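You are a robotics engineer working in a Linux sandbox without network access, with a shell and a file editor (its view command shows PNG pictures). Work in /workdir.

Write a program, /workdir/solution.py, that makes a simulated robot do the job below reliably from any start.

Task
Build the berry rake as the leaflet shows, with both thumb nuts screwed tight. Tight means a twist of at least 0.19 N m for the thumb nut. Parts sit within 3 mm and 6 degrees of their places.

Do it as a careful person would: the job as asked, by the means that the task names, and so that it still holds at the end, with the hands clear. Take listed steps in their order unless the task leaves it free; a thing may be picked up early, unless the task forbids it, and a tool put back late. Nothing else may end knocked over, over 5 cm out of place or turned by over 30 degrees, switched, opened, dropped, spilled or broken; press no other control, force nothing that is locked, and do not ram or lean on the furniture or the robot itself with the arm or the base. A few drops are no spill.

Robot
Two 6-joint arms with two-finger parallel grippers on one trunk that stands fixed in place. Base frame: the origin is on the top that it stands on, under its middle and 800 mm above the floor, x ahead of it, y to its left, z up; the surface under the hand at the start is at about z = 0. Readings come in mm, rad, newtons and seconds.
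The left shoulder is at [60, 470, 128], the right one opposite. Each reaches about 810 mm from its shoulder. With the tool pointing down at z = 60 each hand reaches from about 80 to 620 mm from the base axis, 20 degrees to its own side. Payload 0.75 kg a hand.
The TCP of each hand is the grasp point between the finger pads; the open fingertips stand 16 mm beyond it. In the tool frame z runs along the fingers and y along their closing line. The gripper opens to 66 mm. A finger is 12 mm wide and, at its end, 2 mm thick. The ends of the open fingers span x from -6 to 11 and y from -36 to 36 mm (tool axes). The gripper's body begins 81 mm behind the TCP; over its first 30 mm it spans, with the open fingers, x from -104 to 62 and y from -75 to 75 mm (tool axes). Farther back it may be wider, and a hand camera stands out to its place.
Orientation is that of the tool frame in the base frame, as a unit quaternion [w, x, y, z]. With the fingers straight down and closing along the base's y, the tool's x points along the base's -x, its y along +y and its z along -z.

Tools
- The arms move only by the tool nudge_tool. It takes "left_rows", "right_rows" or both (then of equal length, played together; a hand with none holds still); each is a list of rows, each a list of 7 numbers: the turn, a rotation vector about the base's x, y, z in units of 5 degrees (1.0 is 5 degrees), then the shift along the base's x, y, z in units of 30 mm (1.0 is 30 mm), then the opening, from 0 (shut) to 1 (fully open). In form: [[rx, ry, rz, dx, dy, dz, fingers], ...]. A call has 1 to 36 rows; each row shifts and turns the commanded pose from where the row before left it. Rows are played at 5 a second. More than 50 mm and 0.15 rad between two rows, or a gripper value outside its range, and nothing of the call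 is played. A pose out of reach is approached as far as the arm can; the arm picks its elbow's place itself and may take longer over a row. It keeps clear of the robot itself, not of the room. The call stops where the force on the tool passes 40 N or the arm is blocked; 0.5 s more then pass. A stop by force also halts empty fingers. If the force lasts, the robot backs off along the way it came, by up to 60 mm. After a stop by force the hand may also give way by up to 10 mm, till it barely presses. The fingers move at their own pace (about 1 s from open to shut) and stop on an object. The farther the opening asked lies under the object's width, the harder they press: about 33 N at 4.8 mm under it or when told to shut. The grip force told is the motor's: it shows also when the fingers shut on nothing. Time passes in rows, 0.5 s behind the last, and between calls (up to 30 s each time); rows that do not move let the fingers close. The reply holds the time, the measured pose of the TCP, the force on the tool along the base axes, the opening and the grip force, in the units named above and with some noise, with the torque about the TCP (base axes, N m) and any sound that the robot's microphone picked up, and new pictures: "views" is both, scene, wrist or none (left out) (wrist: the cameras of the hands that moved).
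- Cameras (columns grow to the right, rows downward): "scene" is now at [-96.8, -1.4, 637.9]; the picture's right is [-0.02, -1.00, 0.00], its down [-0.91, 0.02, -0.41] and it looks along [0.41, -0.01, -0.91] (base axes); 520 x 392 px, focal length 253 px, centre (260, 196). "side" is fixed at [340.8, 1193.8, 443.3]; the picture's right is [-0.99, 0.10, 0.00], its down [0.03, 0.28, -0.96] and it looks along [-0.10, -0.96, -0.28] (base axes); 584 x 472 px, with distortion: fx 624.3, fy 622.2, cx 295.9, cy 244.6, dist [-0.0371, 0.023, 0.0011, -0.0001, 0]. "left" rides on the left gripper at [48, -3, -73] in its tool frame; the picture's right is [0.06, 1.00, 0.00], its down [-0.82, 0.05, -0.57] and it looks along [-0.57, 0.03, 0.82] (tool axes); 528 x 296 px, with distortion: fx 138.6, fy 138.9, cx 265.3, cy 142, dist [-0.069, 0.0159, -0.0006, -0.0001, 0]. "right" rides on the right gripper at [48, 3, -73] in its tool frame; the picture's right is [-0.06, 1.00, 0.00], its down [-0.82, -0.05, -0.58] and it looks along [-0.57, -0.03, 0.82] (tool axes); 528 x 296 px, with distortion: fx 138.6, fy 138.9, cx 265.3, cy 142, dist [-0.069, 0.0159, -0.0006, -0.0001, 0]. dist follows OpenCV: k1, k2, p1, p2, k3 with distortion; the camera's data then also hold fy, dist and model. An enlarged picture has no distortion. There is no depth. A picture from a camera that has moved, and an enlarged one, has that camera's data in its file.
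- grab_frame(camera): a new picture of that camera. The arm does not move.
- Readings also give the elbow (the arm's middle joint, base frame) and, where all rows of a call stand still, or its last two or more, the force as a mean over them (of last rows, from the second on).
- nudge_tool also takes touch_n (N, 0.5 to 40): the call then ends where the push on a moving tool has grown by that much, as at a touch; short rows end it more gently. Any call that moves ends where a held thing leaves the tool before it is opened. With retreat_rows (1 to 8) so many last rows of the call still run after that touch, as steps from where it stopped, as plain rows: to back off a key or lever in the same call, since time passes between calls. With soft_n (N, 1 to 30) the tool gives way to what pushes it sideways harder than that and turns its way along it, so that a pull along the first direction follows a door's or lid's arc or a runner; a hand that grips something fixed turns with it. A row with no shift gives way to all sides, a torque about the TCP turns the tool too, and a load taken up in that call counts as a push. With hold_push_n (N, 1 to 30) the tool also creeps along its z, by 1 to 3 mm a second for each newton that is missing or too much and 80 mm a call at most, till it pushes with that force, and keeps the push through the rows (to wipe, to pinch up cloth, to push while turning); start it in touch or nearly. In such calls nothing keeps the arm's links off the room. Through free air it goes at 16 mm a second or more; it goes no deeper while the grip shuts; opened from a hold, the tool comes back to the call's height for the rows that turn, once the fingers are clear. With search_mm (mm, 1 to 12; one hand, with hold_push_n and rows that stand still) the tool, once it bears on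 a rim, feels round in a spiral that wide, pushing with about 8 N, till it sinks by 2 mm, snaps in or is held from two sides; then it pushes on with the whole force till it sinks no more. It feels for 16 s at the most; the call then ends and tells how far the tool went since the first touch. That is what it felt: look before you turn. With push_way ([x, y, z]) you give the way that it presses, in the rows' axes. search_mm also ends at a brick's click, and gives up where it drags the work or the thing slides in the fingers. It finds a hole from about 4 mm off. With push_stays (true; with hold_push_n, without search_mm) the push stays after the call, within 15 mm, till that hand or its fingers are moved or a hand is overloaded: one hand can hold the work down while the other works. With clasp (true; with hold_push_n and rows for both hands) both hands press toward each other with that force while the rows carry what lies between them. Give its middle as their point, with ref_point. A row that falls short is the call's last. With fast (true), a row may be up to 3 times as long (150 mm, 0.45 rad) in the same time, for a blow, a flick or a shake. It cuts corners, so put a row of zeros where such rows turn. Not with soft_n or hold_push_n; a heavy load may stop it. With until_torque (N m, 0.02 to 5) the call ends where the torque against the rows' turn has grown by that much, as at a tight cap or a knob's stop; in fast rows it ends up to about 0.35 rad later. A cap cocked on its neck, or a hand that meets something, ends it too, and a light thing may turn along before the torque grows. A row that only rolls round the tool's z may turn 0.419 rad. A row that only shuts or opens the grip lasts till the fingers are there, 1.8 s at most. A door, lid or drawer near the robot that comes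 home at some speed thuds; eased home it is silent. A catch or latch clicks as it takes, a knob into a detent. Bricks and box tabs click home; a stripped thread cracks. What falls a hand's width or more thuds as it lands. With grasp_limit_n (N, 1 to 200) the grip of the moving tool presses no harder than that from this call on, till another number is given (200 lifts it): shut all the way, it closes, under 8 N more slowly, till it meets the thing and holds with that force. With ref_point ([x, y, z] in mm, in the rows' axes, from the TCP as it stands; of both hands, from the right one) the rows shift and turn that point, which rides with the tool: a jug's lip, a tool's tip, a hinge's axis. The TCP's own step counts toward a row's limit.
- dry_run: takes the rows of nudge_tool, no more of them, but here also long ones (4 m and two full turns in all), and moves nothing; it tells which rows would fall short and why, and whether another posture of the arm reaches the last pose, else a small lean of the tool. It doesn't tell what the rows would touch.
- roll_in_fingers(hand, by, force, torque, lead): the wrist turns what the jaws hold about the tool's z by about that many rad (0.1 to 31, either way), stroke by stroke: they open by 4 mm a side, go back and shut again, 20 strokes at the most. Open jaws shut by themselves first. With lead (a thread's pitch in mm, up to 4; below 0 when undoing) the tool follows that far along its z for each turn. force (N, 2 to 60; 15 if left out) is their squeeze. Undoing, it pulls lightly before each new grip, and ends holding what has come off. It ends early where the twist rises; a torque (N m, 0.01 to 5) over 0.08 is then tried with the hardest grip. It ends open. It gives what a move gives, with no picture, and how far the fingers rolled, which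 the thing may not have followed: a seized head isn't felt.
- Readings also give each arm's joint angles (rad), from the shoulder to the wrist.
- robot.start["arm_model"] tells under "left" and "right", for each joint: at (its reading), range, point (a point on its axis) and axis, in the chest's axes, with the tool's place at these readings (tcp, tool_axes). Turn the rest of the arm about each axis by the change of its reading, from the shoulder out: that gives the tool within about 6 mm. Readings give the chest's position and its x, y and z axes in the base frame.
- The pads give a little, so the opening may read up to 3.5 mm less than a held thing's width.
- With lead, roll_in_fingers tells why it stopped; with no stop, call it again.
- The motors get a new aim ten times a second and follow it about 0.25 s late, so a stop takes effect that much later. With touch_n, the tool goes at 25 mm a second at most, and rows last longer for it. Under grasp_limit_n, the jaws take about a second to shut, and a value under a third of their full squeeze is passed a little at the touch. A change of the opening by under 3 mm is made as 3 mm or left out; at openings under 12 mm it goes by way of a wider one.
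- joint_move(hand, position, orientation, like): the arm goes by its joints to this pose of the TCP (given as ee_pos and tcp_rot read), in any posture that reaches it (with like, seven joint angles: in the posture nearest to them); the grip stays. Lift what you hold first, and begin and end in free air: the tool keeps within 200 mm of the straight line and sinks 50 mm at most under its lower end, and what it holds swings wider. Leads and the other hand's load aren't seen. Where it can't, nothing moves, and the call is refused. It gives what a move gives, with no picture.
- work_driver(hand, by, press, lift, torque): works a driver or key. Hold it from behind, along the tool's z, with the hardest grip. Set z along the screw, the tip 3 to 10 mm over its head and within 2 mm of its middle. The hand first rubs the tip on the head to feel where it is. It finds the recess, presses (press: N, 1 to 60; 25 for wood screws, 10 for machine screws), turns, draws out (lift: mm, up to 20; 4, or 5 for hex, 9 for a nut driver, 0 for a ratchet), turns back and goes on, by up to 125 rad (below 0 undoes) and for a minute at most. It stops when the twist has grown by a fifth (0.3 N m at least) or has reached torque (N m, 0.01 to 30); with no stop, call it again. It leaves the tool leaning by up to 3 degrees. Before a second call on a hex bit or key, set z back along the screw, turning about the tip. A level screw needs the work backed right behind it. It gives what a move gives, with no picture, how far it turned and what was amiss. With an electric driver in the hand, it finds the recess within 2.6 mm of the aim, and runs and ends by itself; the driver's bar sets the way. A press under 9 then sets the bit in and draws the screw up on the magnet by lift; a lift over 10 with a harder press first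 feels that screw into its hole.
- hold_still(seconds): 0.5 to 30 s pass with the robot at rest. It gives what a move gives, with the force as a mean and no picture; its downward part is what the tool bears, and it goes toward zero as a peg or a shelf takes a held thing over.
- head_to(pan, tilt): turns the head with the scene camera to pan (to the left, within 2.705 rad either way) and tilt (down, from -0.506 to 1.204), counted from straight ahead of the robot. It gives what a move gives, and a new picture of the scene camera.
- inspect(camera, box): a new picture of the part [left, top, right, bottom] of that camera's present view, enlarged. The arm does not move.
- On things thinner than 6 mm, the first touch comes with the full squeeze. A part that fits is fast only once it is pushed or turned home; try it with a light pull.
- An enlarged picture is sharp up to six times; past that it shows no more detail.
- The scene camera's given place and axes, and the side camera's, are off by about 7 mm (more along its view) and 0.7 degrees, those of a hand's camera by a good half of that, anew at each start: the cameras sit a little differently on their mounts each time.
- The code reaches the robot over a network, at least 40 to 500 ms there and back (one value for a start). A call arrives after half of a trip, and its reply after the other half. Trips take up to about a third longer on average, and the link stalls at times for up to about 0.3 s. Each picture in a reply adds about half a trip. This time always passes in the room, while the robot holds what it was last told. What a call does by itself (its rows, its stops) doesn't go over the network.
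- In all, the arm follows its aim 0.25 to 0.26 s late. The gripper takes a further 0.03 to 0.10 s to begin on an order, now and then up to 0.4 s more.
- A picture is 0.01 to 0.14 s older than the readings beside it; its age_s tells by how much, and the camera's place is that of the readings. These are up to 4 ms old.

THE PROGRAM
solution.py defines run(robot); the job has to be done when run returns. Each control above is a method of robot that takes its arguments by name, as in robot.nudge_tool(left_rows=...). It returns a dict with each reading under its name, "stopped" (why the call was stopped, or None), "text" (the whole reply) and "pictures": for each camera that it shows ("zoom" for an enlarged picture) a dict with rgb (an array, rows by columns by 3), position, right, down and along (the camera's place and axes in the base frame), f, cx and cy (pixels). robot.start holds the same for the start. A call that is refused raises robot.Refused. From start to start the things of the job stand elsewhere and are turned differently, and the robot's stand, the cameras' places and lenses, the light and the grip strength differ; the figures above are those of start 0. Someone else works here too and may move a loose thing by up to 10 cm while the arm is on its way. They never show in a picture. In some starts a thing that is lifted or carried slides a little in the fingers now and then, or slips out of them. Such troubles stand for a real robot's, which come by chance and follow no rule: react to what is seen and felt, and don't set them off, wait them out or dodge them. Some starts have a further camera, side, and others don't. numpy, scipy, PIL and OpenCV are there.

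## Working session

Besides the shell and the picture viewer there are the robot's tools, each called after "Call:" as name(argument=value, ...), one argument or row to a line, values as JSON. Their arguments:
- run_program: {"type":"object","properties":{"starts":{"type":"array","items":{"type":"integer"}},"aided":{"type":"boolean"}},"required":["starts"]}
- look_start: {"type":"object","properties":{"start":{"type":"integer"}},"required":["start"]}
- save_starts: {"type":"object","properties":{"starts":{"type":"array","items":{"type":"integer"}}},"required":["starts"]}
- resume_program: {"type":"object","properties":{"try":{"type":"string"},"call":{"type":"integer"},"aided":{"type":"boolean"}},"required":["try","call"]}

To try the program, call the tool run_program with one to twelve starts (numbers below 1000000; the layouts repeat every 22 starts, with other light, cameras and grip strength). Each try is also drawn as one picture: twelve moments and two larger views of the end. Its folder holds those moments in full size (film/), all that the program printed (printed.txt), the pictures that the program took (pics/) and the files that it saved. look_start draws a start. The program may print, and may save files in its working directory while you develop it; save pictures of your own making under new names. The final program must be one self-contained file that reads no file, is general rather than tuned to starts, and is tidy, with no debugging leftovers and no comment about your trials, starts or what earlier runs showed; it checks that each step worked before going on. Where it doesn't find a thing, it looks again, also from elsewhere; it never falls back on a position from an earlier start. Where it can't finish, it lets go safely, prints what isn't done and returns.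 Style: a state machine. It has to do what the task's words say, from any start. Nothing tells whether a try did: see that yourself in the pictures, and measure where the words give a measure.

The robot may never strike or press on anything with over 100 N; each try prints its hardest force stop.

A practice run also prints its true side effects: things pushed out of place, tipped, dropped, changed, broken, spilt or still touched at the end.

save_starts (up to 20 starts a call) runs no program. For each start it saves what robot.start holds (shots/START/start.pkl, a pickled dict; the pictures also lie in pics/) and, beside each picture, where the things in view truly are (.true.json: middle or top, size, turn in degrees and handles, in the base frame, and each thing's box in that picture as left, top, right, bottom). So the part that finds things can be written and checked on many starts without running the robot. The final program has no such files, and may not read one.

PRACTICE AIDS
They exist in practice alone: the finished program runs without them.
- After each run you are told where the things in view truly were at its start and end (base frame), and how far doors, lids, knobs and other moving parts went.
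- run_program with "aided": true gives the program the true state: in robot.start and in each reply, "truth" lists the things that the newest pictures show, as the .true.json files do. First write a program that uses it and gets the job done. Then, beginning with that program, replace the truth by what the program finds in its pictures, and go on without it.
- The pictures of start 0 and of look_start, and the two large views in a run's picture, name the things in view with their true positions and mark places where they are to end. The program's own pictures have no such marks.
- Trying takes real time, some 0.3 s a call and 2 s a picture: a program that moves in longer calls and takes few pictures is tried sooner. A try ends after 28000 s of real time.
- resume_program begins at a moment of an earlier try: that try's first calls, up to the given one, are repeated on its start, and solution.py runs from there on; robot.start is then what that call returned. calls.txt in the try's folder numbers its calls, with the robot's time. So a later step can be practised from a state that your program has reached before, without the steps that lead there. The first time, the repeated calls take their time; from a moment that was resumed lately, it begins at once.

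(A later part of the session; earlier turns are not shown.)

```bash
cd /workdir && cat src/40_arm.py
```

```text
# ---------------------------------------------------------------- the arms

class Setback(Exception):
    """A step didn't work; the state machine decides what to try next."""


class Link:
    """The robot with its newest readings."""

    def __init__(self, robot):
        self.robot, self.readings = robot, robot.start

    def call(self, tool, **arguments):
        reply = getattr(self.robot, tool)(**arguments)
        if 'left_ee_pos' in reply:
            self.readings = reply
        return reply

    def enlarge(self, camera, whole, points, most=6.0):
        """An enlarged picture that holds the points; whole is a View with that camera's lens and place."""
        size = np.array([whole.width, whole.height], float)
        uv = np.clip(whole.project(points), 0, size)
        half = size / 2 * np.clip((np.ptp(uv, axis=0) / size).max(), 1 / most, 1)
        middle = np.clip((uv.min(axis=0) + uv.max(axis=0)) / 2, half, size - half)
        return self.call('inspect', camera=camera, box=np.r_[middle - half, middle + half].round(1).tolist())['pictures']['zoom']


class Arm:
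    """One arm. Its poses are true ones: the readings with a calibration learnt from its camera."""
    FULL_OPENING = 66.0
    LONGEST_REACH = 600.0
    # Calibration: joint zeros, sag of three joints, shift of the foot, twist of the camera's mount.
    DOUBT = np.r_[np.radians([1.0, 1.5, 1.5, 2.5, 2.5, 3.0, 0.3, 0.3, 0.3]), 9, 9, 1.5, np.radians([0.5] * 3), 3, 3, 7]
    SCATTER = np.radians([0.06, 0.07, 0.07, 0.08, 0.08, 0.1])

    def __init__(self, link, name):
        self.link, self.name = link, name
        start = link.robot.start
        model = start['arm_model'][name]
        chest = frame(np.array(start['chest axes']).T, start['chest position'])
        self.used = [j for j, axis in enumerate(model['axis']) if np.linalg.norm(axis) > 0.5]
        self.axes = unit(np.array(model['axis'])[self.used] @ chest[:3, :3].T)
        self.points = apply(chest, np.array(model['point'])[self.used])
        self.zero = np.array(model['at'])[self.used]
        self.range = np.array(model['range'])[self.used]
        self.end = chest @ frame(Rotation.from_matrix(np.array(model['tool_axes']).T).as_matrix(), model['tcp'])
        self.shoulder = self.points[1]
        self.side = np.sign(self.shoulder[1])
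        self.lens = start['pictures'][name]
        self.given_mount = inv(self.end) @ camera_pose(self.lens)
        self.error, self.covariance = np.zeros(len(self.DOUBT)), np.diag(self.DOUBT ** 2)
        self.sightings = []
        self.slack = np.zeros(6)
        self.order = start[name + '_opening']
        self.held, self.in_hand = None, None
        self.read()
        self.aim = self.chain(self.q)[0]
        if self.aim[2, 2] < -0.999:
            # A hand that hangs about straight down has been told exactly that.
            self.aim = twisted(self.aim, np.r_[np.cross(self.aim[:3, 2], (0, 0, -1)), 0, 0, 0], self.aim[:3, 3])

    # ---- kinematics

    def chain(self, q):
        """The tool's pose, the Jacobian and the joints' places at these angles."""
        T, axes, points = np.eye(4), [], []
        for axis, point, angle in zip(self.axes, self.points, q - self.zero):
            axes.append(T[:3, :3] @ axis)
            points.append(apply(T, point))
            R = turn_matrix(axis * angle)
            T = T @ frame(R, point - R @ point)
        T, axes, points = T @ self.end, np.array(axes), np.array(points)
        return T, np.r_[axes.T, np.cross(axes, T[:3, 3] - points).T], points

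    def true_tool(self, q, error=None):
        error = self.error if error is None else error
        J = self.chain(q)[1]
        sag = np.zeros(6)
        sag[[1, 2, 4]] = error[6:9] * J[5, [1, 2, 4]] / (500, 300, 200)
        return shifted(self.chain(q + error[:6] + sag)[0], *error[9:12])

    def mount(self, error=None):
        error = self.error if error is None else error
        return self.given_mount @ twisted(np.eye(4), error[12:], np.zeros(3))

    def solve(self, T, margin=0.0):
        """The joint angles for a true pose of the tool, or None where it is out of reach."""
        wrist = apply(T, (0, 0, -200)) - self.error[9:12] - self.shoulder
        if not 150 < np.linalg.norm(wrist) < self.LONGEST_REACH - margin or np.hypot(*wrist[:2]) < 70:
            return None
        q = np.array([np.arctan2(-self.side * wrist[1], wrist[0]), 0.1, 1.6, 0.0, 1.3, 0.0])
        q[5] = wrap(q[5] + turn_vector(T @ inv(self.chain(q)[0])) @ self.chain(q)[1][:3, 5], 2 * np.pi)
        for _ in range(30):
            miss = twist_between(self.true_tool(q), T)
            if np.abs(miss[:3]).max() < 2e-4 and np.abs(miss[3:]).max() < 0.03:
                q[5] = wrap(q[5], 2 * np.pi)
                within = (q > self.range[:, 0] + 0.06).all() and (q < self.range[:, 1] - 0.06).all()
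                return q if within and q[4] > 0.25 else None
            step = np.linalg.lstsq(self.chain(q)[1], miss, rcond=None)[0]
            q = q + step * min(1.0, 0.4 / np.abs(step).max())
        return None

    # ---- readings and pictures

    def read(self, given=None):
        """Takes over the newest readings; the tool's pose as read sharpens the rounded joint angles."""
        readings = self.link.readings
        weight = 1 / np.array([3e-4] * 3 + [0.1] * 3)
        if given is None:
            w, x, y, z = readings[self.name + '_tcp_rot']
            given = frame(Rotation.from_quat([x, y, z, w]).as_matrix(), readings[self.name + '_ee_pos'])
            weight[:3] /= 2.5
        q = np.array(readings[self.name + '_joint angles'])[self.used]
        T, J, _ = self.chain(q)
        A = np.r_[J * weight[:, None], np.eye(6) / 5e-4]
        self.q = q + np.linalg.lstsq(A, np.r_[twist_between(T, given) * weight, np.zeros(6)], rcond=None)[0]
        self.tool = self.true_tool(self.q)
        self.opening = readings[self.name + '_opening']
        self.force = np.array(readings[self.name + '_wrist_force'])

    def view(self, points=None, most=6.0):
        """A picture of these points, or else of all that lies ahead of the fingers."""
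        if points is None:
            points = apply(self.tool @ self.mount(), [(x, y, 100) for x in (-95, 95) for y in (-85, 15)])
        picture = self.link.enlarge(self.name, View(self.lens, self.tool @ self.mount()), points, most)
        self.read(camera_pose(picture) @ inv(self.given_mount))
        return View(picture, self.tool @ self.mount())

    def finger_masks(self):
        return [(shape, self.tool @ pose(y=k * self.opening / 2)) for k, shape in FINGER_MASKS.items()]

    def cloud(self, T, opening=None):
        """Points all over the gripper and what it holds, with the tool at T."""
        points = gripper_cloud(max(self.opening, self.order) if opening is None else opening)
        if self.held is not None:
            points = np.vstack([points, apply(self.in_hand, self.held.shape.cloud)])
        return apply(T, points)

    # ---- calibration

    def _camera(self, q, error):
        """The camera's pose at these joint angles; with none, its pose in the tool frame."""
        return self.mount(error) if q is None else self.true_tool(q, error) @ self.mount(error)

    def _camera_slopes(self, q, pivot):
        here = self._camera(q, self.error)
        return np.array([twist_between(here, self._camera(q, self.error + step), pivot) / step.sum()
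                         for step in np.diag(self.DOUBT * 1e-3)]).T

    def doubt(self):
        """The covariance of the camera's pose now, about the TCP."""
        G = self._camera_slopes(self.q, self.tool[:3, 3])
        return G @ self.covariance @ G.T + np.diag(spread(0.25, 0.25, 0.6, 0.6) ** 2)

    def learn(self, q, camera, pivot, evidence):
        """Adds a measured pose of the camera and fits the calibration to all such poses anew."""
        noise = np.linalg.inv(evidence + np.diag(spread(20, 20, 50, 50) ** -2)) + np.diag(spread(0.12, 0.12, 0.3, 0.3) ** 2)
        self.sightings.append([q, camera, pivot, np.linalg.inv(noise), None])
        for again in range(2):
            H, b = np.diag(self.DOUBT ** -2), -self.error / self.DOUBT ** 2
            for sighting in self.sightings:
                q, camera, pivot, weight, G = sighting
                if G is None or len(self.sightings) < 5:
                    G = sighting[4] = self._camera_slopes(q, pivot)
                miss = twist_between(self._camera(q, self.error), camera, pivot)
                if again:
                    weight = weight / (1 + miss @ weight @ miss / 25)
                H, b = H + G.T @ weight @ G, b + G.T @ weight @ miss
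            self.covariance = np.linalg.inv(H)
            self.error = self.error + self.covariance @ b
        self.tool = self.true_tool(self.q)

    def sight_fingers(self):
        """Measures where the camera sits against the open fingertips."""
        tips = [(x, y, z) for x, z in ((14, 24), (-8, -8)) for y in (-50, 50)]
        view = self.view(apply(self.tool, tips))
        view.place = self.mount()
        fingers = [(shape, pose(y=k * self.opening / 2)) for k, shape in FINGERS.items()]
        pivot = np.array([0, 0, TIP_Z])
        G = self._camera_slopes(None, pivot)
        fit = Fitter([view], fingers, np.eye(4), G @ self.covariance @ G.T, pivot=pivot).search(30)
        if fit.good(0.45, 30):
            self.learn(None, inv(fit.T) @ view.place, pivot, fit.evidence)
        return fit.good(0.45, 30)

    # ---- moving

    def _play(self):
        """Half the band within which friction holds each joint against its motor."""
        reach = abs(self.chain(self.q)[1][5, 1])
        return np.radians([0.28, 0.08 + 0.0012 * reach, 0.33, 0.1, 0.16, 0.26])

    def send(self, poses, rest=1, widest=0.145, **options):
        """Plays the steps between these poses, as the motors count them; returns the last reply."""
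        fingers = float(np.clip(self.order / self.FULL_OPENING, 0, 1))
        rows = []
        for step in map(twist_between, poses, poses[1:]):
            count = int(max(np.linalg.norm(step[:3]) / widest, np.linalg.norm(step[3:]) / 48)) + 1
            rows += [step / count] * count
        rows += [np.zeros(6)] * rest
        for row in rows:
            self.aim = twisted(self.aim, row, self.aim[:3, 3])
        rows = [np.r_[np.degrees(row[:3]) / 5, row[3:] / 30, fingers].round(5).tolist() for row in rows]
        for first in range(0, len(rows), 36):
            reply = self.link.call('nudge_tool', **{self.name + '_rows': rows[first:first + 36]}, **options)
            if reply['stopped']:
                break
        self.read()
        if reply['stopped']:
            self.aim, self.slack = self.chain(self.q)[0], np.zeros(6)
            if not options:
                raise Setback('the %s arm was stopped: %s' % (self.name, reply['stopped']))
        return reply

    def lag(self):
        """How far the commanded pose lies below the pose reached."""
        return self.chain(self.q)[0][2, 3] - self.aim[2, 3]

    def drive(self, path, chosen=None, eagerness=0.8, **options):
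        """Follows a list of joint angles; each joint's aim leads it by what friction holds back."""
        before, play = self.q, self._play()
        start = command = before + self.slack * play
        poses, last, slack = [self.chain(start)[0]], before, self.slack
        for q in path:
            moving = np.abs(q - last) > np.radians(0.05) if chosen is None else chosen
            going = np.sign(q - last)
            lead = np.where(going * slack > eagerness, slack, eagerness * going)
            slack = np.where(moving, lead, slack if chosen is None else 0.6 * slack)
            command, last = q + slack * play, q
            poses.append(self.chain(command)[0])
        reply = self.send(poses, **options)
        went = self.q - before
        self.slack = np.clip((command - self.q) / play, -1, 1)
        self.slack = np.where((np.abs(went) > np.radians(0.12)) & (went * slack > 0), np.sign(went), self.slack)
        if reply['stopped']:
            self.slack = np.zeros(6)
        return reply

    def line(self, A, B, pace=25.0):
        """Joint angles that take the TCP straight from A to B, or None."""
        qa = self.q if A is None else self.solve(A)
        A = self.tool if A is None else A
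        qb = self.solve(B)
        if qa is None or qb is None:
            return None
        count = int(np.ceil(max(np.linalg.norm(B[:3, 3] - A[:3, 3]) / pace, np.abs(qb - qa).max() * 200 / pace,
                                np.linalg.norm(turn_vector(B @ inv(A))) * 220 / pace, 0.5)))
        path = []
        for share in np.arange(1, count) / count:
            q = qa + share * (qb - qa)
            aim = frame(self.true_tool(q)[:3, :3], A[:3, 3] + share * (B[:3, 3] - A[:3, 3]))
            for _ in range(4):
                step = np.linalg.lstsq(self.chain(q)[1], twist_between(self.true_tool(q), aim), rcond=None)[0]
                q = q + step * min(1.0, 0.3 / max(np.abs(step).max(), 1e-9))
            path.append(q)
        return path + [qb]

    def move(self, goal, pace=20.0, **options):
        path = self.line(None, goal, pace)
        if path is None:
            raise Setback('out of reach')
        return self.drive(path, **options)

    def misses(self, goal, points, within):
        """The matrix that turns a twist of the tool into the points' moves, in units of their tolerance."""
        levers = apply(self.tool, points) - self.tool[:3, 3]
        return np.vstack([np.c_[np.cross(lever, np.eye(3)), np.eye(3)] / np.array(within)[:, None] for lever in levers])

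    def trim(self, goal, points, within):
        """One small step toward the goal, by those joints whose scatter is worth it; False where none is."""
        A = np.vstack([self.misses(goal, points, within) / np.sqrt(len(points)), np.c_[np.eye(3) * 50, np.zeros((3, 3))]])
        miss, AJ = A @ twist_between(self.tool, goal), A @ self.chain(self.q)[1]
        scatter = (np.linalg.norm(AJ, axis=0) * self.SCATTER) ** 2
        best = (miss @ miss, np.zeros(6, bool), np.zeros(6))
        for code in range(1, 64):
            chosen, step = (code >> np.arange(6)) & 1 > 0, np.zeros(6)
            step[chosen] = np.linalg.lstsq(AJ[:, chosen], miss, rcond=None)[0]
            cost = ((AJ @ step - miss) ** 2).sum() + 0.5 * scatter[chosen].sum()
            if cost < best[0]:
                best = (cost, chosen, step)
        if best[1].any():
            self.drive([self.q + best[2]], best[1], 0.7)
        return bool(best[1].any())

    def settle(self, goal, within, points=((TIP_X, 0, TIP_Z),), tries=12):
        """Brings points of the tool frame to their places, within so many mm along x, y and z, against the joints' friction."""
        miss = twist_between(self.tool, goal)
        if np.linalg.norm(miss[3:]) > 6 or np.linalg.norm(miss[:3]) > 0.05:
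            self.move(goal, 10.0)
        for attempt in range(tries):
            miss = twist_between(self.tool, goal)
            leeway = 1 + max(0, attempt - 5) / 10
            if np.abs(self.misses(goal, points, within) @ miss).max() < leeway and np.linalg.norm(miss[:3]) < 0.02 * leeway:
                return True
            if not self.trim(goal, points, within):
                break
        return False

    def roll(self, angle, pace, **options):
        """Turns the wrist alone, by so many degrees a row; returns why it was stopped, if it was."""
        self.slack[5] = np.sign(angle)
        return self.send([self.aim, self.aim @ pose(rz=angle)], 0, np.radians(pace), **options)['stopped']

    def roll_freely(self, angle):
        """Turns the empty hand; a wobble of its axis tells that the aim is reckoned askew, which is put right."""
        aim, before = self.aim, self.chain(self.q)[0]
        self.roll(angle, 20.0)
        if abs(angle) > 40:
            x, y, _ = (self.chain(self.q)[0] - before)[:3, 2] @ aim[:3, :3]
            skew = 0.5 * complex(x, y) / (np.exp(1j * np.radians(angle)) - 1)
            self.aim = self.aim @ frame(turn_matrix((-skew.imag, skew.real, 0)), np.zeros(3))

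    def grip(self, opening, **options):
        """Sets the fingers and waits for them; returns the opening reached."""
        self.order = float(np.clip(opening, 0, self.FULL_OPENING))
        self.send([], rest=2, **options)
        return self.opening
```

```bash
cd /workdir && cat src/50_head.py src/60_plan.py
```

```text
# ---------------------------------------------------------------- finding things

def resting(shape, turn, middle, level):
    """The shape turned so, with its middle over a point and its lowest corner on the level."""
    x, y, _ = middle - apply(turn, shape.middle)
    return shifted(turn, x, y, level - apply(turn, shape.cloud)[:, 2].min())


def patches(view, part, world, fingers=()):
    """The middles of the picture's patches that could be this part, each with how odd it is for that."""
    mask, on_rake = view.likeness(part.kind.material), np.zeros((view.height, view.width), bool)
    alike = [(other.shape, other.T) for other in world.parts.values()
             if other is not part and other.T is not None and part.kind.material in other.kind.colours]
    for shape, T in alike + list(fingers) + ([(BODY, world.body)] if part.kind.material == 'wood' else []):
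        mask &= ~view.silhouette(shape, T, 2)
    for shape, T in world.standing(part)[1:]:
        on_rake |= view.silhouette(shape, T, 2)
    usual = {'steel': 5000, 'red': 5000, 'blue': 2500, 'wood': 8000, 'brass': 550}[part.kind.material]
    found = []
    for region, unlikely in ((mask & ~on_rake, 0.0), (mask & on_rake, 1.0)):
        region = cv2.morphologyEx(np.uint8(region), cv2.MORPH_CLOSE, np.ones((5, 5)))
        _, _, stats, middles = cv2.connectedComponentsWithStats(region)
        for area, uv in zip(stats[1:, cv2.CC_STAT_AREA], middles[1:]):
            point = view.on_level(uv, BOARD_TOP + 7)
            oddness = abs(np.log(area / view.scale(point) ** 2 / usual))
            if oddness < 1.9 and world.in_workspace(point):
                found.append((oddness + unlikely, point))
    return found


def borne_out(view, part, fit, fingers=()):
    """Whether the fitted outline follows the picture's edges and holds the part's colour."""
    if not fit.good(0.42, 20):
        return False
    inside = view.silhouette(part.shape, fit.T)
    for shape, T in fingers:
        inside &= ~view.silhouette(shape, T)
    return part.kind.material == 'steel' or not inside.any() or view.likeness(part.kind.material, 0.5)[inside].mean() > 0.15


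def identify(view, part, point, world, fingers=()):
    """Fits a part that shows near the point in any of the ways that it can lie."""
    shape, others = part.shape, world.standing(part)[1:] + list(fingers)
    uv, size, chances = view.project(point), np.linalg.norm(shape.high - shape.low), []
    for level in world.levels(view, uv):
        for rx, ry in part.kind.rests:
            for yaw in range(0, 360 if shape is not NUT or ry % 180 else 1, 20 if shape is not NUT else 30):
                turn = pose(rx=rx, ry=ry, rz=yaw)
                middle = view.on_level(uv, apply(resting(shape, turn, point, level), shape.middle)[2])
                fitter = Fitter([view], shape, resting(shape, turn, middle, level), spread(9, 9, size / 10, 5), others, middle)
                chances += [(score, T, fitter) for score, T in fitter.guesses(10, 1)]
    fits = [(fitter.rough(T), fitter) for _, T, fitter in sorted(chances, key=lambda c: -c[0])[:20]]
    fits = [(fit, fitter) for fit, fitter in fits if view.inside(view.project(apply(fit.T, shape.cloud))).mean() > 0.9]
    fits = [fitter.refine(fit.T) for fit, fitter in sorted(fits, key=lambda f: -f[0].merit)[:6]]
    return max(fits, key=lambda fit: fit.merit, default=Fit(None))


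def search(world, part, views, close_up, fingers=()):
    """The part's pose if it shows in one of the views, or None; close_up takes a picture of given points."""
    found = [patch for view in views for patch in patches(view, part, world, fingers)]
    reach = 0.65 * np.linalg.norm(part.shape.high - part.shape.low)
    for _, point in sorted(found, key=lambda f: f[0])[:6]:
        view = close_up(point + reach * np.array([(1, 1, 0), (1, -1, 0), (-1, 1, 0), (-1, -1, 0)]))
        fit = identify(view, part, point, world, fingers)
        if borne_out(view, part, fit, fingers):
            return fit.T
    return None


class Head:
    """The scene camera; once the board is found, its place is corrected against the board."""
    GAZES = ((0.0, 1.0), (-0.4, 1.0), (0.4, 1.0), (0.0, 0.75))

    def __init__(self, link, world):
        self.link, self.world = link, world
        self.correction, self.whole = np.eye(4), None

    def turn(self, pan, tilt):
        picture = self.link.call('head_to', pan=pan, tilt=tilt)['pictures']['scene']
        self.whole = View(picture, camera_pose(picture) @ self.correction)

    def view(self, points):
        picture = self.link.enlarge('scene', self.whole, points)
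        return View(picture, camera_pose(picture) @ self.correction)

    def board_views(self, board):
        """Two enlarged pictures that cover the board and the table in front of it."""
        return [self.view(apply(board, [(x, y, z) for x in (-230, 125) for y in ys for z in (0, 50)]))
                for ys in ((-20, 480), (-390, 100))]

    def guess_board(self):
        """Slides the colours of the parts in their holders over the picture."""
        along = np.linspace(-1, 1, 9)[:, None]
        spots = [('red', apply(home, along * (45, 0, 0) + (35, 0, 40))) for home in SIDE_HOMES]
        spots += [('red', apply(HANDLE_HOME, along * (40, 0, 0) + (0, 0, 50))), ('blue', apply(HANDLE_HOME, along * (0, 55, 0))),
                  ('blue', apply(GATE_HOME, along * (0, 45, 0))), ('wood', apply(TOP_HOME, along * (0, 60, 0) + (0, 0, 10))),
                  ('wood', apply(BODY_HOME, along * (0, 45, 0) + (0, 0, 10)))]
        maps = {m: cv2.GaussianBlur(np.float32(self.whole.likeness(m)), (0, 0), 2.0) for m in ('red', 'blue', 'wood')}
        places = np.stack(np.meshgrid(np.arange(150, 480, 6.0), np.arange(-450, 450, 6.0), [0.0]), axis=-1).reshape(-1, 3)
        best = (-1, None)
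        for yaw in range(-30, 31, 5):
            score = 0
            for material, points in spots:
                uv = self.whole.project(places[:, None] + apply(pose(rz=yaw), points))
                score = score + np.sqrt(cv2.remap(maps[material], np.float32(uv), None, cv2.INTER_LINEAR).mean(axis=1))
            best = max(best, (score.max(), pose(*places[score.argmax()], rz=yaw)), key=lambda b: b[0])
        return best[1]

    def find_board(self):
        for gaze in self.GAZES:
            self.turn(*gaze)
            guess = self.guess_board()
            self.world.lay_out(guess)
            group = [(shape, inv(guess) @ T) for shape, T in self.world.standing()]
            views = self.board_views(guess)
            fit = Fitter([self.whole], group, guess, spread(1, 3, 10, 8)).search(100)
            fit = Fitter(views, group, fit.T, spread(1, 1, 4, 10)).search(100)
            if fit.good(0.42, 300):
                upright = twisted(fit.T, np.r_[np.cross(fit.T[:3, 2], (0, 0, 1)), 0, 0, 0], self.whole.eye)
                along = self.whole.place[:3, 2]
                board = levelled(shifted(upright, *(-along * upright[2, 3] / along[2])), 0)
                self.correction = inv(self.whole.place) @ board @ inv(fit.T) @ self.whole.place
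                self.whole.place = self.whole.place @ self.correction
                self.world.lay_out(board)
                return
        raise Setback('the parts board is not to be seen')

    def find_rake(self):
        """Looks for the rake where it stood, and then all around."""
        world = self.world
        guess, loose = levelled(world.body, BOARD_TOP), [(p.shape, p.T) for p in world.parts.values() if p.loose()]
        for wide in (False, True):
            if wide:
                view = self.view(apply(guess, [(x, y, 0) for x in (-230, 160) for y in (-190, 190)]))
                guess = Fitter([view], world.rake(), guess, spread(0.3, 15, 50, 0.5), loose).search(300, 12).T
            view = self.view(apply(guess, [(x, y, z) for x in (-135, 70) for y in (-90, 90) for z in (0, 100)]))
            fit = Fitter([view], world.rake(), guess, spread(0.3, 3, 6, 0.7), loose).search()
            if fit.good(0.45, 100):
                return world.move_body(levelled(fit.T, BOARD_TOP))
        raise Setback('the rake is not to be seen')

    def confirm(self, part, T, sigma):
        """The part's pose, if it shows about at T."""
        view = self.view(apply(T, part.shape.middle + 1.3 * (part.shape.corners - part.shape.middle)))
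        others = self.world.standing(part)
        fit = Fitter([view], part.shape, T, sigma, others, apply(T, part.shape.middle)).search(30, 3)
        return fit.T if borne_out(view, part, fit) else None

    def search(self, part):
        """The part's pose wherever it lies on or by the board, or None."""
        return search(self.world, part, self.board_views(self.world.board), self.view)


# ---------------------------------------------------------------- planning

Transfer = namedtuple('Transfer', 'cost part arm pinch start goal seat')


def within_reach(arm, T):
    """T, drawn toward the shoulder as far as the arm needs; None if that doesn't help."""
    inward = unit(arm.shoulder[:2] - T[:2, 3])
    for distance in (0, 10, 20, 35, 50, 75, 100, 140, 190):
        nearer = shifted(T, *(inward * distance))
        if arm.solve(nearer) is not None:
            return nearer
    return None


def route(world, arm, goal):
    """The lowest way up, across and down to the goal that keeps clear, as three lists of joint angles."""
    def clear(T):
        return world.clearance(arm.cloud(T), arm.held)

    room = 18.0 if arm.held is None else 24.0
    needs = (min(clear(arm.tool) - 2, room), room, min(clear(goal) - 2, room))
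    best = (-np.inf, None)
    for extra in (0, 15, 30, 45, 60, 80, 105, 135, 170, 210, 260, 320):
        height = min(arm.tool[2, 3], goal[2, 3]) + extra
        up, over = (within_reach(arm, shifted(T, z=max(0, height - T[2, 3]))) for T in (arm.tool, goal))
        legs = [None] if up is None or over is None else [arm.line(None, up), arm.line(up, over, 30), arm.line(over, goal)]
        if all(leg is not None for leg in legs):
            poses = [[arm.true_tool(q) for q in leg] for leg in legs]
            poses[1].append(up)
            spare = min(clear(T) - need for leg, need in zip(poses, needs) for T in leg)
            best = max(best, (spare, legs), key=lambda b: b[0])
            if spare >= 0:
                break
    if best[0] < 9 - room:
        raise Setback('no clear way')
    return best[1]


def effort(world, arm, part, T, pinch, lift):
    """What it costs this arm to hold the part at T with this pinch and lift it; None where it can't."""
    tool = T @ pinch.tool
    if tool[2, 2] > -np.cos(np.radians(50)) or abs(tool[2, 1]) > 0.4:
        return None
    q = arm.solve(shifted(tool, z=lift), 1.0)
    if q is None or arm.solve(tool, 1.0) is None:
        return None
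    fingers = gripper_cloud(min(pinch.width + 8, arm.FULL_OPENING))
    gap = min(world.clearance(apply(shifted(tool, z=up), fingers), part) for up in (0, 12, 30))
    stretch = np.linalg.norm(apply(tool, (0, 0, -200)) - arm.shoulder)
    strain = max(0, stretch - 550) / 20 + 0.3 * max(0, abs(q[5]) - 2) + 4 * abs(tool[2, 1])
    return None if gap < 1.5 else max(0, 6 - gap) + strain


def alike(part, T):
    """The poses that can't be told from T; a tilted nut is turned so that its y lies about level."""
    if part.shape is NUT and 6 < tilt_of(T) < 174:
        across = unit(np.cross((0, 0, 1), T[:3, 2]))
        level = frame(np.c_[np.cross(across, T[:3, 2]), across, T[:3, 2]], T[:3, 3])
        return [level @ pose(rz=turn) for turn in (0, 15, -15, 30, -30)]
    return [T @ pose(rz=turn) for turn in part.kind.turns]


class Planner:
    """Chooses hand and pinch for the parts as they lie now."""
    DETOUR = 9.0

    def __init__(self, world, arms, failed=()):
        """failed lists the transfers that have gone wrong; grips like theirs count as dearer."""
        self.world, self.arms, self.known = world, arms, {}
        self.failed = [(plan.arm, plan.start @ plan.pinch.tool) for plan in failed]

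    def distrust(self, arm, tool):
        twists = [twist_between(tried, tool) for other, tried in self.failed if other is arm]
        return 3.0 * sum(np.linalg.norm(twist[:3]) < 0.2 and np.linalg.norm(twist[3:]) < 10 for twist in twists)

    def cheapest(self, arm, part, T, pinch, lift):
        """The least effort over the poses like T, with that pose; None if none serves."""
        key = (arm, part, T.tobytes(), id(pinch), lift)
            costs = [(effort(self.world, arm, part, like, pinch, lift), like) for like in alike(part, T)]
            costs = [(cost + self.distrust(arm, like @ pinch.tool), like) for cost, like in costs if cost is not None]
            self.known[key] = min(costs, key=lambda c: c[0], default=None)

    def transfer(self, part, start, goal, seat=None, limit=np.inf):
        """The best way for one hand to take the part from start to goal, or None; seat tells that the goal is in the rake."""
        best = None
        for pinch in sorted(part.kind.pinches, key=lambda p: p.cost):
            if pinch.cost >= limit or (part.shape is NUT and seat is not None and pinch.cost > 0):
                break
            for arm in self.arms:
                taking = self.cheapest(arm, part, start, pinch, 25)
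                giving = taking and self.cheapest(arm, part, goal, pinch, 20 if seat is None else part.kind.entry + 10)
                cost = giving and pinch.cost + taking[0] + giving[0]
                if giving and cost < limit:
                    in_rake = None if seat is None else inv(self.world.body) @ giving[1]
                    limit, best = cost, Transfer(cost, part, arm, pinch, taking[1], giving[1], in_rake)
        return best

    def free_places(self, part, turns):
        """Poses in which the part would lie on the board with room around it, the handiest first."""
        world = self.world
        spots = [apply(world.board, (x, y, 0)) for x in (-65, 0) for y in range(-280, 321, 40)]
        for spot in sorted(spots, key=lambda spot: np.hypot(spot[0] - 200, spot[1] + 40)):
            for turn in turns:
                T = resting(part.shape, world.board @ turn, spot, BOARD_TOP)
                if (all(map(world.on_board, apply(T, part.shape.corners))) and not world.in_the_way(part, T)
                        and world.clearance(apply(T, part.shape.cloud), part, floor=False) > 20):
                    yield T

    def stations(self, part, turns):
        """Places where the part can be left for another grip, as (pose, seat or None); a side can only stand in a slot."""
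        world = self.world
        if part.shape is SIDE:
            places = [(world.body @ seat, seat) for seat in SIDE_SEATS.values()]
            sides = [p for p in world.parts.values() if p.shape is SIDE and p.T is not None]
            return [(T, seat) for T, seat in places if all(np.linalg.norm(p.T[:3, 3] - T[:3, 3]) > 20 for p in sides)]
        return [] if part.shape is GATE else [(T, None) for T in islice(self.free_places(part, turns), 8)]

    def way_down(self, arm, pinch):
        """The free place on the board that suits the part in this arm's hand best, held with that pinch; or None."""
        part = arm.held
        turns = [pose(rz=yaw) for yaw in range(0, 360, 45)]
        costs = [(effort(self.world, arm, part, T, pinch, 30), T) for T in islice(self.free_places(part, turns), 80)]
        return min((c for c in costs if c[0] is not None), key=lambda c: c[0], default=(None, None))[1]

    def aside(self, part):
        """A transfer that sets the part down, upright if it can, out of the way."""
        for tilt in (0, 90) if part.shape is NUT else (0,):
            turns = [pose(ry=tilt, rz=yaw) for yaw in (0, 90, 180, 270)[:1 if part.shape is NUT and not tilt else 4]]
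            best = None
            for station, in_rake in self.stations(part, turns):
                best = self.transfer(part, part.T, station, in_rake, np.inf if best is None else best.cost - 1) or best
            if best:
                return best
        return None

    def step(self, parts, seat):
        """The next transfer toward fitting one of these parts at the seat: straight there, or by a station."""
        goal = self.world.body @ seat
        plans = [self.transfer(part, part.T, goal, seat) for part in parts]
        best = min(filter(None, plans), key=lambda plan: plan.cost, default=None)
        limit = np.inf if best is None else best.cost - self.DETOUR
        for part in parts:
            turns = [pose(rz=yaw) for yaw in ((0,) if part.shape is NUT else (0, 90, -90))]
            for station, in_rake in self.stations(part, turns) if limit > 0 else ():
                second = self.transfer(part, station, goal, seat, limit)
                first = second and self.transfer(part, part.T, station, in_rake, limit - second.cost)
                if first:
                    limit, best = first.cost + second.cost - 1, first
        for part in parts:
            best = best or self.aside(part)
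        return best
```

```bash
cd /workdir && cat src/70_hand.py
```

```text
# ---------------------------------------------------------------- what a hand does

class Hand:
    """The skills of one arm."""
    # Views of the board for calibration, in the board's frame: x, y, z, yaw, lean.
    LOOKS = {'right': ((0, -20, 150, 0, 0), (32, -40, 150, 90, 0), (40, -230, 130, 90, 0), (0, -130, 140, 180, 0),
                       (-50, -40, 140, 0, 25), (30, -30, 140, -70, 0), (-40, 150, 120, 40, 20)),
             'left': ((0, 240, 140, 0, 0), (40, 150, 140, -90, 0), (30, 330, 120, -90, 0), (-20, 60, 150, -50, 20),
                      (20, 220, 130, 70, 0), (0, 40, 150, 0, 0))}
    ON_NUT, ROUND_NUT = 24.7, 31.0

    def __init__(self, arm, world):
        self.arm, self.world, self.pinch = arm, world, None
        self.calibrated, self.pressed, self.drag = False, 0.0, 3.0
        self.rest = grasp(200, 470 * arm.side, 290, 0)

    # ---- going about

    def travel(self, goal):
        for leg in route(self.world, self.arm, goal):
            if np.abs(leg[-1] - self.arm.q).max() > 0.012:
                self.arm.drive(leg)
                self.check_hold()

    def above(self, T, height, least=0.0):
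        """T raised by that height, or as much of it as the arm reaches."""
        for up in np.linspace(height, least, 6):
            if self.arm.solve(shifted(T, z=up)) is not None:
                return shifted(T, z=up)
        raise Setback('out of reach')

    def parked(self):
        return np.linalg.norm(self.arm.tool[:3, 3] - self.rest[:3, 3]) < 40

    def park(self):
        arm = self.arm
        if self.parked():
            return
        if self.world.board is not None:
            return self.travel(self.rest)
        arm.move(within_reach(arm, shifted(arm.tool, z=self.rest[2, 3] - arm.tool[2, 3])), 30)
        arm.move(self.rest, 35)

    def go_and_look(self, tool):
        """Goes to about this pose, higher if something stands there, and takes a wide picture; None if it can't."""
        arm = self.arm
        for up in (0, 35, 70):
            goal = within_reach(arm, shifted(tool, z=up))
            if goal is not None and self.world.clearance(arm.cloud(goal)) > 25:
                self.travel(goal)
                arm.send([], rest=1)
                return arm.view()
        return None

    def calibrate(self):
        """Learns the arm's and its camera's errors from several views of the board."""
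        arm, world = self.arm, self.world
        group = [(shape, T) for shape, T in world.standing() if shape not in (COMB, NUT)]
        fingers_seen, good = arm.sight_fingers(), 0
        for look in self.LOOKS[arm.name]:
            view = self.go_and_look(world.board @ grasp(*look))
            if view is None:
                continue
            pivot = arm.tool[:3, 3]
            fit = Fitter([view], group, np.eye(4), arm.doubt(), arm.finger_masks(), pivot).search(100 if good < 2 else 20)
            if fit.good(0.42, 120):
                arm.learn(arm.q, inv(fit.T) @ view.place, pivot, fit.evidence)
                good += 1
            fingers_seen = fingers_seen or arm.sight_fingers()
        self.calibrated = good >= 3 and fingers_seen
        if not self.calibrated:
            raise Setback('the %s arm could not be calibrated' % arm.name)

    # ---- looking

    def view_of(self, shape, T, margin=12.0):
        grown = shape.corners + margin * np.sign(shape.corners - shape.middle)
        return self.arm.view(self.ahead(apply(T, grown)))

    def ahead(self, points):
        """The points, those behind the camera drawn forward."""
        camera = self.arm.tool @ self.arm.mount()
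        local = apply(inv(camera), points)
        local[:, 2] = np.maximum(local[:, 2], 30)
        return apply(camera, local)

    def scout(self, part, places):
        """Looks for a part from over these places in turn, given as x, y and the tool's yaw; returns its pose or None."""
        arm = self.arm
        for x, y, yaw in places:
            view = self.go_and_look(grasp(x, y, 120, yaw))
            T = view and search(self.world, part, [view], lambda points: arm.view(self.ahead(points)), arm.finger_masks())
            if T is not None:
                return T
        return None

    def sight_part(self, part, sigma):
        """Refits a part that should lie about where it was last seen; False if it doesn't show there."""
        view = self.view_of(part.shape, part.T, 10 + 1.5 * sigma[3])
        hiding = self.arm.finger_masks() + self.world.standing(part)
        fit = Fitter([view], part.shape, part.T, sigma, hiding, part.middle()).search()
        seen = borne_out(view, part, fit, self.arm.finger_masks())
        if seen:
            part.T = fit.T
        return seen

    def sight_held(self, more=()):
        """Measures how the part lies in the fingers: about as it did, or else slid or turned between the pads."""
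        arm, part = self.arm, self.arm.held
        views = [self.view_of(part.shape, arm.tool @ arm.in_hand, 9), *more]
        sway = 2.0 if part.shape in (GATE, HANDLE, NUT) else 0.5
        pivot = apply(arm.tool, (TIP_X, 0, TIP_Z - 4))
        hiding = arm.finger_masks() + [(shape, self.world.body @ seat) for shape, seat in self.world.rake(part)]

        def fitted(guess, turn, slide, tries, keep):
            sigma = np.r_[np.radians([sway, turn, 1.0]), slide, 0.5, slide]
            return Fitter(views, part.shape, guess, sigma, hiding, pivot, arm.tool).search(tries, keep)

        fit = fitted(arm.tool @ arm.in_hand, 3.0, 2.0, 40, 6)
        for _ in range(2):
            slid = fitted(fit.T, 13.0, 5.0, 200, 10)
            if slid.match < fit.match + 0.04:
                break
            fit = fitted(slid.T, 3.0, 2.0, 20, 3)
        if not borne_out(views[0], part, fit, self.arm.finger_masks()):
            raise Setback('the %s does not show in the fingers' % part.name)
        arm.in_hand = inv(arm.tool) @ fit.T

    def sight_rake(self, more=(), without=None):
        """Measures where the rake stands: roughly by all of it, then finely by its body."""
        arm, world = self.arm, self.world
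        views = [self.view_of(BODY, world.body, 5), *more]
        hiding = arm.finger_masks() + ([(arm.held.shape, arm.tool @ arm.in_hand)] if arm.held else [])
        if without is not None:
            hiding.append((without.shape, without.T))
        pivot, rake = apply(world.body, (0, 0, 40)), world.rake(without)

        def fitted(guess, yaw, lateral, tries):
            return Fitter(views, rake, levelled(guess, BOARD_TOP), spread(0.4, yaw, lateral, 0.7), hiding, pivot).search(tries)

        fit = fitted(world.body, 1.5, 3, 30)
        if not fit.good(0.5, 60):
            fit = max(fit, fitted(fitted(world.body, 5, 9, 150).T, 1.5, 3, 10), key=lambda f: f.match)
        if not fit.good(0.38, 60):
            raise Setback('the rake does not show where it stood')
        hiding += [(shape, fit.T @ seat) for shape, seat in rake[1:]]
        world.move_body(Fitter(views, BODY, levelled(fit.T, BOARD_TOP), spread(0.15, 0.4, 0.6, 0.25), hiding, pivot).refine(fit.T).T)

    # ---- holding

    def holds(self):
        return self.arm.opening > self.pinch.width - 5

    def present_pinch(self):
        return self.pinch._replace(tool=inv(self.arm.in_hand))

    def can_set(self, T, lift):
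        """Whether the held part, as it now lies in the fingers, can be lowered to T from that height."""
        return effort(self.world, self.arm, self.arm.held, T, self.present_pinch(), lift) is not None

    def check_hold(self):
        if self.arm.held is not None and not self.holds():
            raise Setback('the %s has left the fingers' % self.arm.held.name)

    def sink(self, depth, firmness=8.0, step=3.0):
        """Lowers the tool by that depth, or till it is borne with so many newtons beyond the joints' drag."""
        arm = self.arm
        start, short, free = arm.tool, 0.0, None
        while start[2, 3] - arm.tool[2, 3] < depth - 0.6:
            gone = start[2, 3] - arm.tool[2, 3]
            down = min(step, depth - gone + 0.3)
            arm.move(shifted(start, z=-gone - down))
            went = start[2, 3] - arm.tool[2, 3] - gone
            if went > 0.6 * down:
                short, free = 0.0, arm.lag() if arm.force[2] < self.drag + 2.5 else free
                self.drag += 0.25 * np.clip(arm.force[2] - self.drag, -2, 1)
            else:
                short += down - went
            self.pressed = short if free is None else max(0.0, arm.lag() - free)
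            if short > 10 or (short > 2.5 and arm.force[2] > self.drag + firmness):
                break

    def ease(self):
        """Takes back the push that the last sinking built up."""
        if self.pressed > 1:
            self.arm.send([self.arm.aim, shifted(self.arm.aim, z=self.pressed + 1)])
            self.arm.slack *= 0.5
        self.pressed = 0.0

    def approach(self, plan):
        """Goes over the part and looks; returns whether the planned pinch still serves."""
        arm, part, pinch = self.arm, plan.part, plan.pinch
        part.T, arm.order = plan.start, min(pinch.width + 14, arm.FULL_OPENING)
        self.travel(self.above(part.T @ pinch.tool, 45, 25))
        if not self.sight_part(part, spread(4, 4, 6, 7)):
            raise Setback('the %s is not where it was' % part.name)
        if effort(self.world, arm, part, part.T, pinch, 22) is None:
            return False
        arm.settle(shifted(part.T @ pinch.tool, z=22), (2, 2, 3))
        self.sight_part(part, spread(1.5, 1.5, 1.5, 1.5))
        return True

    def pick(self, plan):
        arm, part, pinch = self.arm, plan.part, plan.pinch
        tool = part.T @ pinch.tool
        if self.world.clearance(arm.cloud(tool), part) < 5:
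            arm.grip(pinch.width + 8)
        arm.settle(shifted(tool, z=13), (1, 1, 2))
        arm.settle(tool, (1, 1, 0.8), tries=8)
        if arm.tool[2, 3] > tool[2, 3] + 1.5:
            self.sink(arm.tool[2, 3] - tool[2, 3], 4.0)
            self.ease()
        if np.abs(twist_between(arm.tool, tool, apply(tool, (TIP_X, 0, TIP_Z)))[3:]).max() > 3.0:
            raise Setback('the fingers did not get round the %s' % part.name)
        arm.grip(0)
        if abs(arm.opening - pinch.width + 1.5) > 3.5:
            raise Setback('the fingers shut to %.1f mm on the %s' % (arm.opening, part.name))
        in_hand = inv(arm.tool) @ part.T
        in_hand[1, 3] -= apply(in_hand, apply(pinch.tool, (TIP_X, 0, TIP_Z - 4)))[1]
        arm.held, arm.in_hand, self.pinch = part, in_hand, pinch
        part.T, part.seat = None, None
        arm.move(self.above(arm.tool, 28, 20), 5.0)
        self.check_hold()
        self.sight_held()

    def let_go(self):
        """Opens the fingers a little and draws them up and away."""
        arm = self.arm
        if arm.held is not None:
            arm.held.T, arm.held = arm.tool @ arm.in_hand, None
        if arm.order < arm.opening - 3:
            arm.grip(max(arm.opening + 9, 20))
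        arm.move(self.above(arm.tool, 30, 15), 6.0)

    def draw_back(self):
        """After a setback: goes up with what it still holds, or else with open fingers."""
        arm = self.arm
        self.ease()
        if arm.held is not None and not self.holds():
            arm.held = None
        if arm.held is None:
            return self.let_go()
        arm.move(self.above(arm.tool, 30, 5), 5.0)

    def lowest(self, tool):
        """How far the held part's lowest corner is over the board with the tool at this pose."""
        return apply(tool @ self.arm.in_hand, self.arm.held.shape.cloud)[:, 2].min() - BOARD_TOP

    def set_down(self, place):
        """Sets the held part down at a free place on the board."""
        arm = self.arm
        self.travel(self.above(place @ inv(arm.in_hand), 25, 12))
        self.sight_held()
        arm.settle(shifted(place, z=6) @ inv(arm.in_hand), (3, 3, 1.5), tries=4)
        self.sink(self.lowest(arm.tool) + 1.5, 4.0)
        self.ease()
        self.let_go()

    def square_up(self, place):
        """Presses the held part's lower edge on the board, so that it turns back between the pads."""
        tool = place @ self.pinch.tool
        self.travel(self.above(tool, 12 - self.lowest(tool), 5 - self.lowest(tool)))
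        self.sink(self.arm.tool[2, 3] - tool[2, 3] + 3, 14.0)
        self.ease()
        self.arm.move(self.above(self.arm.tool, 25, 10), 5.0)
        self.sight_held()

    # ---- fitting

    def holding_at(self, place):
        """The tool's pose that has the held part at this pose in the body's frame."""
        return self.world.body @ place @ inv(self.arm.in_hand)

    def held_points(self, points):
        """Where points of the held part are, in the body's frame."""
        return apply(inv(self.world.body) @ self.arm.tool @ self.arm.in_hand, points)

    def heights_over(self, seat):
        return self.held_points(self.arm.held.kind.marks)[:, 2] - seat[2, 3]

    def sight_both(self):
        close = [self.arm.view()]
        self.sight_held(more=close)
        self.sight_rake(close)

    def line_up(self, place, within, marks=None):
        marks = self.arm.held.kind.marks if marks is None else marks
        return self.arm.settle(self.holding_at(place), within, apply(self.arm.in_hand, marks), 16)

    def hover(self, place):
        """Brings the held part just over a place in the rake and measures both anew."""
        part = self.arm.held
        peek = part.kind.peek
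        self.travel(self.above(self.holding_at(shifted(place, x=-peek)), 14 if peek else 26, 6))
        self.sight_both()
        if not self.can_set(self.world.body @ place, 6):
            raise Setback('the %s cannot be put in as it lies in the fingers' % part.name)
        self.arm.move(self.above(self.holding_at(place), 14, 6), 10.0)
        self.line_up(shifted(place, z=4), (1.5, 1.5, 1.5))
        (self.sight_held if peek else self.sight_both)()

    def fit_on(self, seat):
        """Lowers the held part over its pegs or studs, or into its notches; where it catches part way, it is eased past."""
        kind, height = self.arm.held.kind, np.inf
        for dx, dy in ((0, 0), (0, 0), (1, 0), (-1, 0), (0, 1), (0, -1), (0, 0)):
            threaded = height < kind.entry - 4
            if not threaded:
                self.hover(shifted(seat, z=kind.entry))
            self.line_up(shifted(seat, dx, dy, (height if threaded else kind.entry) + 2), (kind.play, kind.play, 1.0))
            self.sink(self.heights_over(seat).mean() - kind.proud + 1.5, 12.0 if threaded else 7.0)
            self.ease()
            self.check_hold()
            self.sight_held()
            height = self.heights_over(seat).mean()
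            if height < kind.proud + 1.6:
                return
            if height >= kind.entry - 4:
                self.arm.move(shifted(self.arm.tool, z=kind.entry + 8 - self.heights_over(seat).min()), 4.0)
        raise Setback('the %s does not go on' % self.arm.held.name)

    def slot_in(self, seat):
        """Dips the tongue's front corner into the slot, slides it to the slot's end and lets the rest down."""
        arm, front = self.arm, SIDE_TONGUE[0]

        def dipped(pitch, back, depth, aside=0.0):
            return seat @ pose(front[0] + back, aside, SLOT_DEPTH - depth) @ pose(ry=-pitch) @ pose(-front[0])

        self.hover(dipped(5, 4, 0))
        for aside in (0, 0, 0.6, -0.6, 0, 1.1, -1.1, 0, 0.6, -0.6):
            self.line_up(dipped(5, 4, -1.5, aside), (1.5, 0.35, 0.9), [front, (15, 0, 0)])
            self.sink(self.heights_over(seat)[0] - SLOT_DEPTH + 4.5)
            self.ease()
            self.check_hold()
            if self.heights_over(seat)[0] < SLOT_DEPTH - 2.5:
                for pitch, back, depth in ((5, 1.5, 4.5), (5, -1, 4.5), (3.5, -1.5, 4.5), (2, -2, 4.5), (0, -2, 5)):
                    arm.move(self.holding_at(dipped(pitch, back, depth, aside)))
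                self.sink(self.heights_over(seat).mean() + 0.3)
                self.ease()
                self.sight_held()
                if self.heights_over(seat).max() < 3.5:
                    return
            arm.move(shifted(arm.tool, z=SLOT_DEPTH + 4 - self.heights_over(seat).min()), 4.0)
            self.sight_both()
        raise Setback('the %s does not go in' % arm.held.name)

    def check_seated(self, part, seat):
        """Looks at a part just fitted; returns the twist by which it is off its seat."""
        part.T = self.world.body @ seat
        view = self.view_of(part.shape, part.T)
        self.sight_rake([view], part)
        hiding = self.arm.finger_masks() + self.world.standing(part)
        fit = Fitter([view], part.shape, self.world.body @ seat, spread(2, 1.5, 1.5, 3), hiding, part.middle()).search()
        if not borne_out(view, part, fit, self.arm.finger_masks()):
            raise Setback('the %s does not show in its seat' % part.name)
        part.T = fit.T
        return twist_between(self.world.body @ seat, fit.T, part.middle())

    # ---- screwing

    def nut_grip(self, seat, height):
        """The tool's pose in the middle of a stroke, round a nut that far over its seat; None if out of reach."""
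        for yaw in (-90 * self.arm.side, 90 * self.arm.side):
            middle = self.world.body @ pose(*seat[:3, 3], rz=yaw) @ pose(z=8 + 0.8 * height + TIP_Z, ry=180)
            if all(self.arm.solve(shifted(middle, z=up) @ pose(rz=end)) is not None for up, end in ((0, 32), (22, -32))):
                return middle
        return None

    def close_in(self, nut):
        """Looks at a nut on its stud and brings the open fingers round it; returns its height over the seat."""
        arm, seat = self.arm, nut.seat
        off = self.check_seated(nut, seat)
        if np.hypot(*off[3:5]) > 2.5 or not -2 < off[5] < THREAD_LENGTH + 2.5:
            raise Setback('the %s is not on its stud' % nut.name)
        height = float(np.clip(off[5], 0, THREAD_LENGTH))
        tool = shifted(self.nut_grip(seat, height), *off[3:5])
        arm.roll_freely(np.degrees(turn_vector(inv(arm.tool) @ tool)[2]))
        if arm.tool[2, 3] > tool[2, 3] + 10:
            arm.settle(shifted(tool, z=14), (1, 1, 2), [(0, 0, TIP_Z)])
        arm.settle(tool, (1.5, 1.5, 1.3), [(0, 0, TIP_Z)], 5)
        return height

    def stroke(self, seat, start, sweep, pace, torque, press=0.0):
        """Turns the nut clockwise once, from start on, in degrees off the stroke's middle; True where the torque ends it."""
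        arm = self.arm
        arm.roll_freely(np.degrees(turn_vector(inv(arm.tool) @ self.nut_grip(seat, 0))[2]) + start)
        if abs(arm.grip(0) - self.ON_NUT) > 1.6:
            raise Setback('the fingers shut to %.1f mm on the nut' % arm.opening)
        if press:
            self.sink(4, press, 1.5)
        stopped = arm.roll(sweep, pace, until_torque=torque)
        if stopped:
            self.pressed = 0.0
        self.ease()
        arm.grip(self.ROUND_NUT)
        if stopped and 'torque' not in stopped:
            raise Setback('the wrist was stopped: %s' % stopped)
        return bool(stopped)

    def go_over_nut(self, nut):
        self.arm.order = self.ROUND_NUT
        self.travel(self.above(self.nut_grip(nut.seat, THREAD_LENGTH), 30, 18))

    def run_down(self, nut):
        """Screws the nut down till it bears, looking after each turn; the loose rake doesn't yet turn with it."""
        for _ in range(int(THREAD_LENGTH / THREAD_PITCH) + 5):
            low = self.close_in(nut) < 1.5 * THREAD_PITCH
            if any(self.stroke(nut.seat, -30, 60, 7.6 if low else 15.1, 0.08 if low else 0.12) for _ in range(6)) and low:
                return
        raise Setback('the %s does not come to bear' % nut.name)

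    def tighten(self, nut, stops):
        """Presses the rake onto the board and turns the nut till the full torque has ended so many strokes.

        The pads slip on the corners of the nut's rim, so the strokes are short and start at differing angles.
        """
        for count in range(16):
            self.close_in(nut)
            stops -= self.stroke(nut.seat, -25 + 10 * (count % 3), 30, 3.0, TIGHT + 0.02, 6.0)
            if not stops:
                return
        raise Setback('the %s does not come tight' % nut.name)
```

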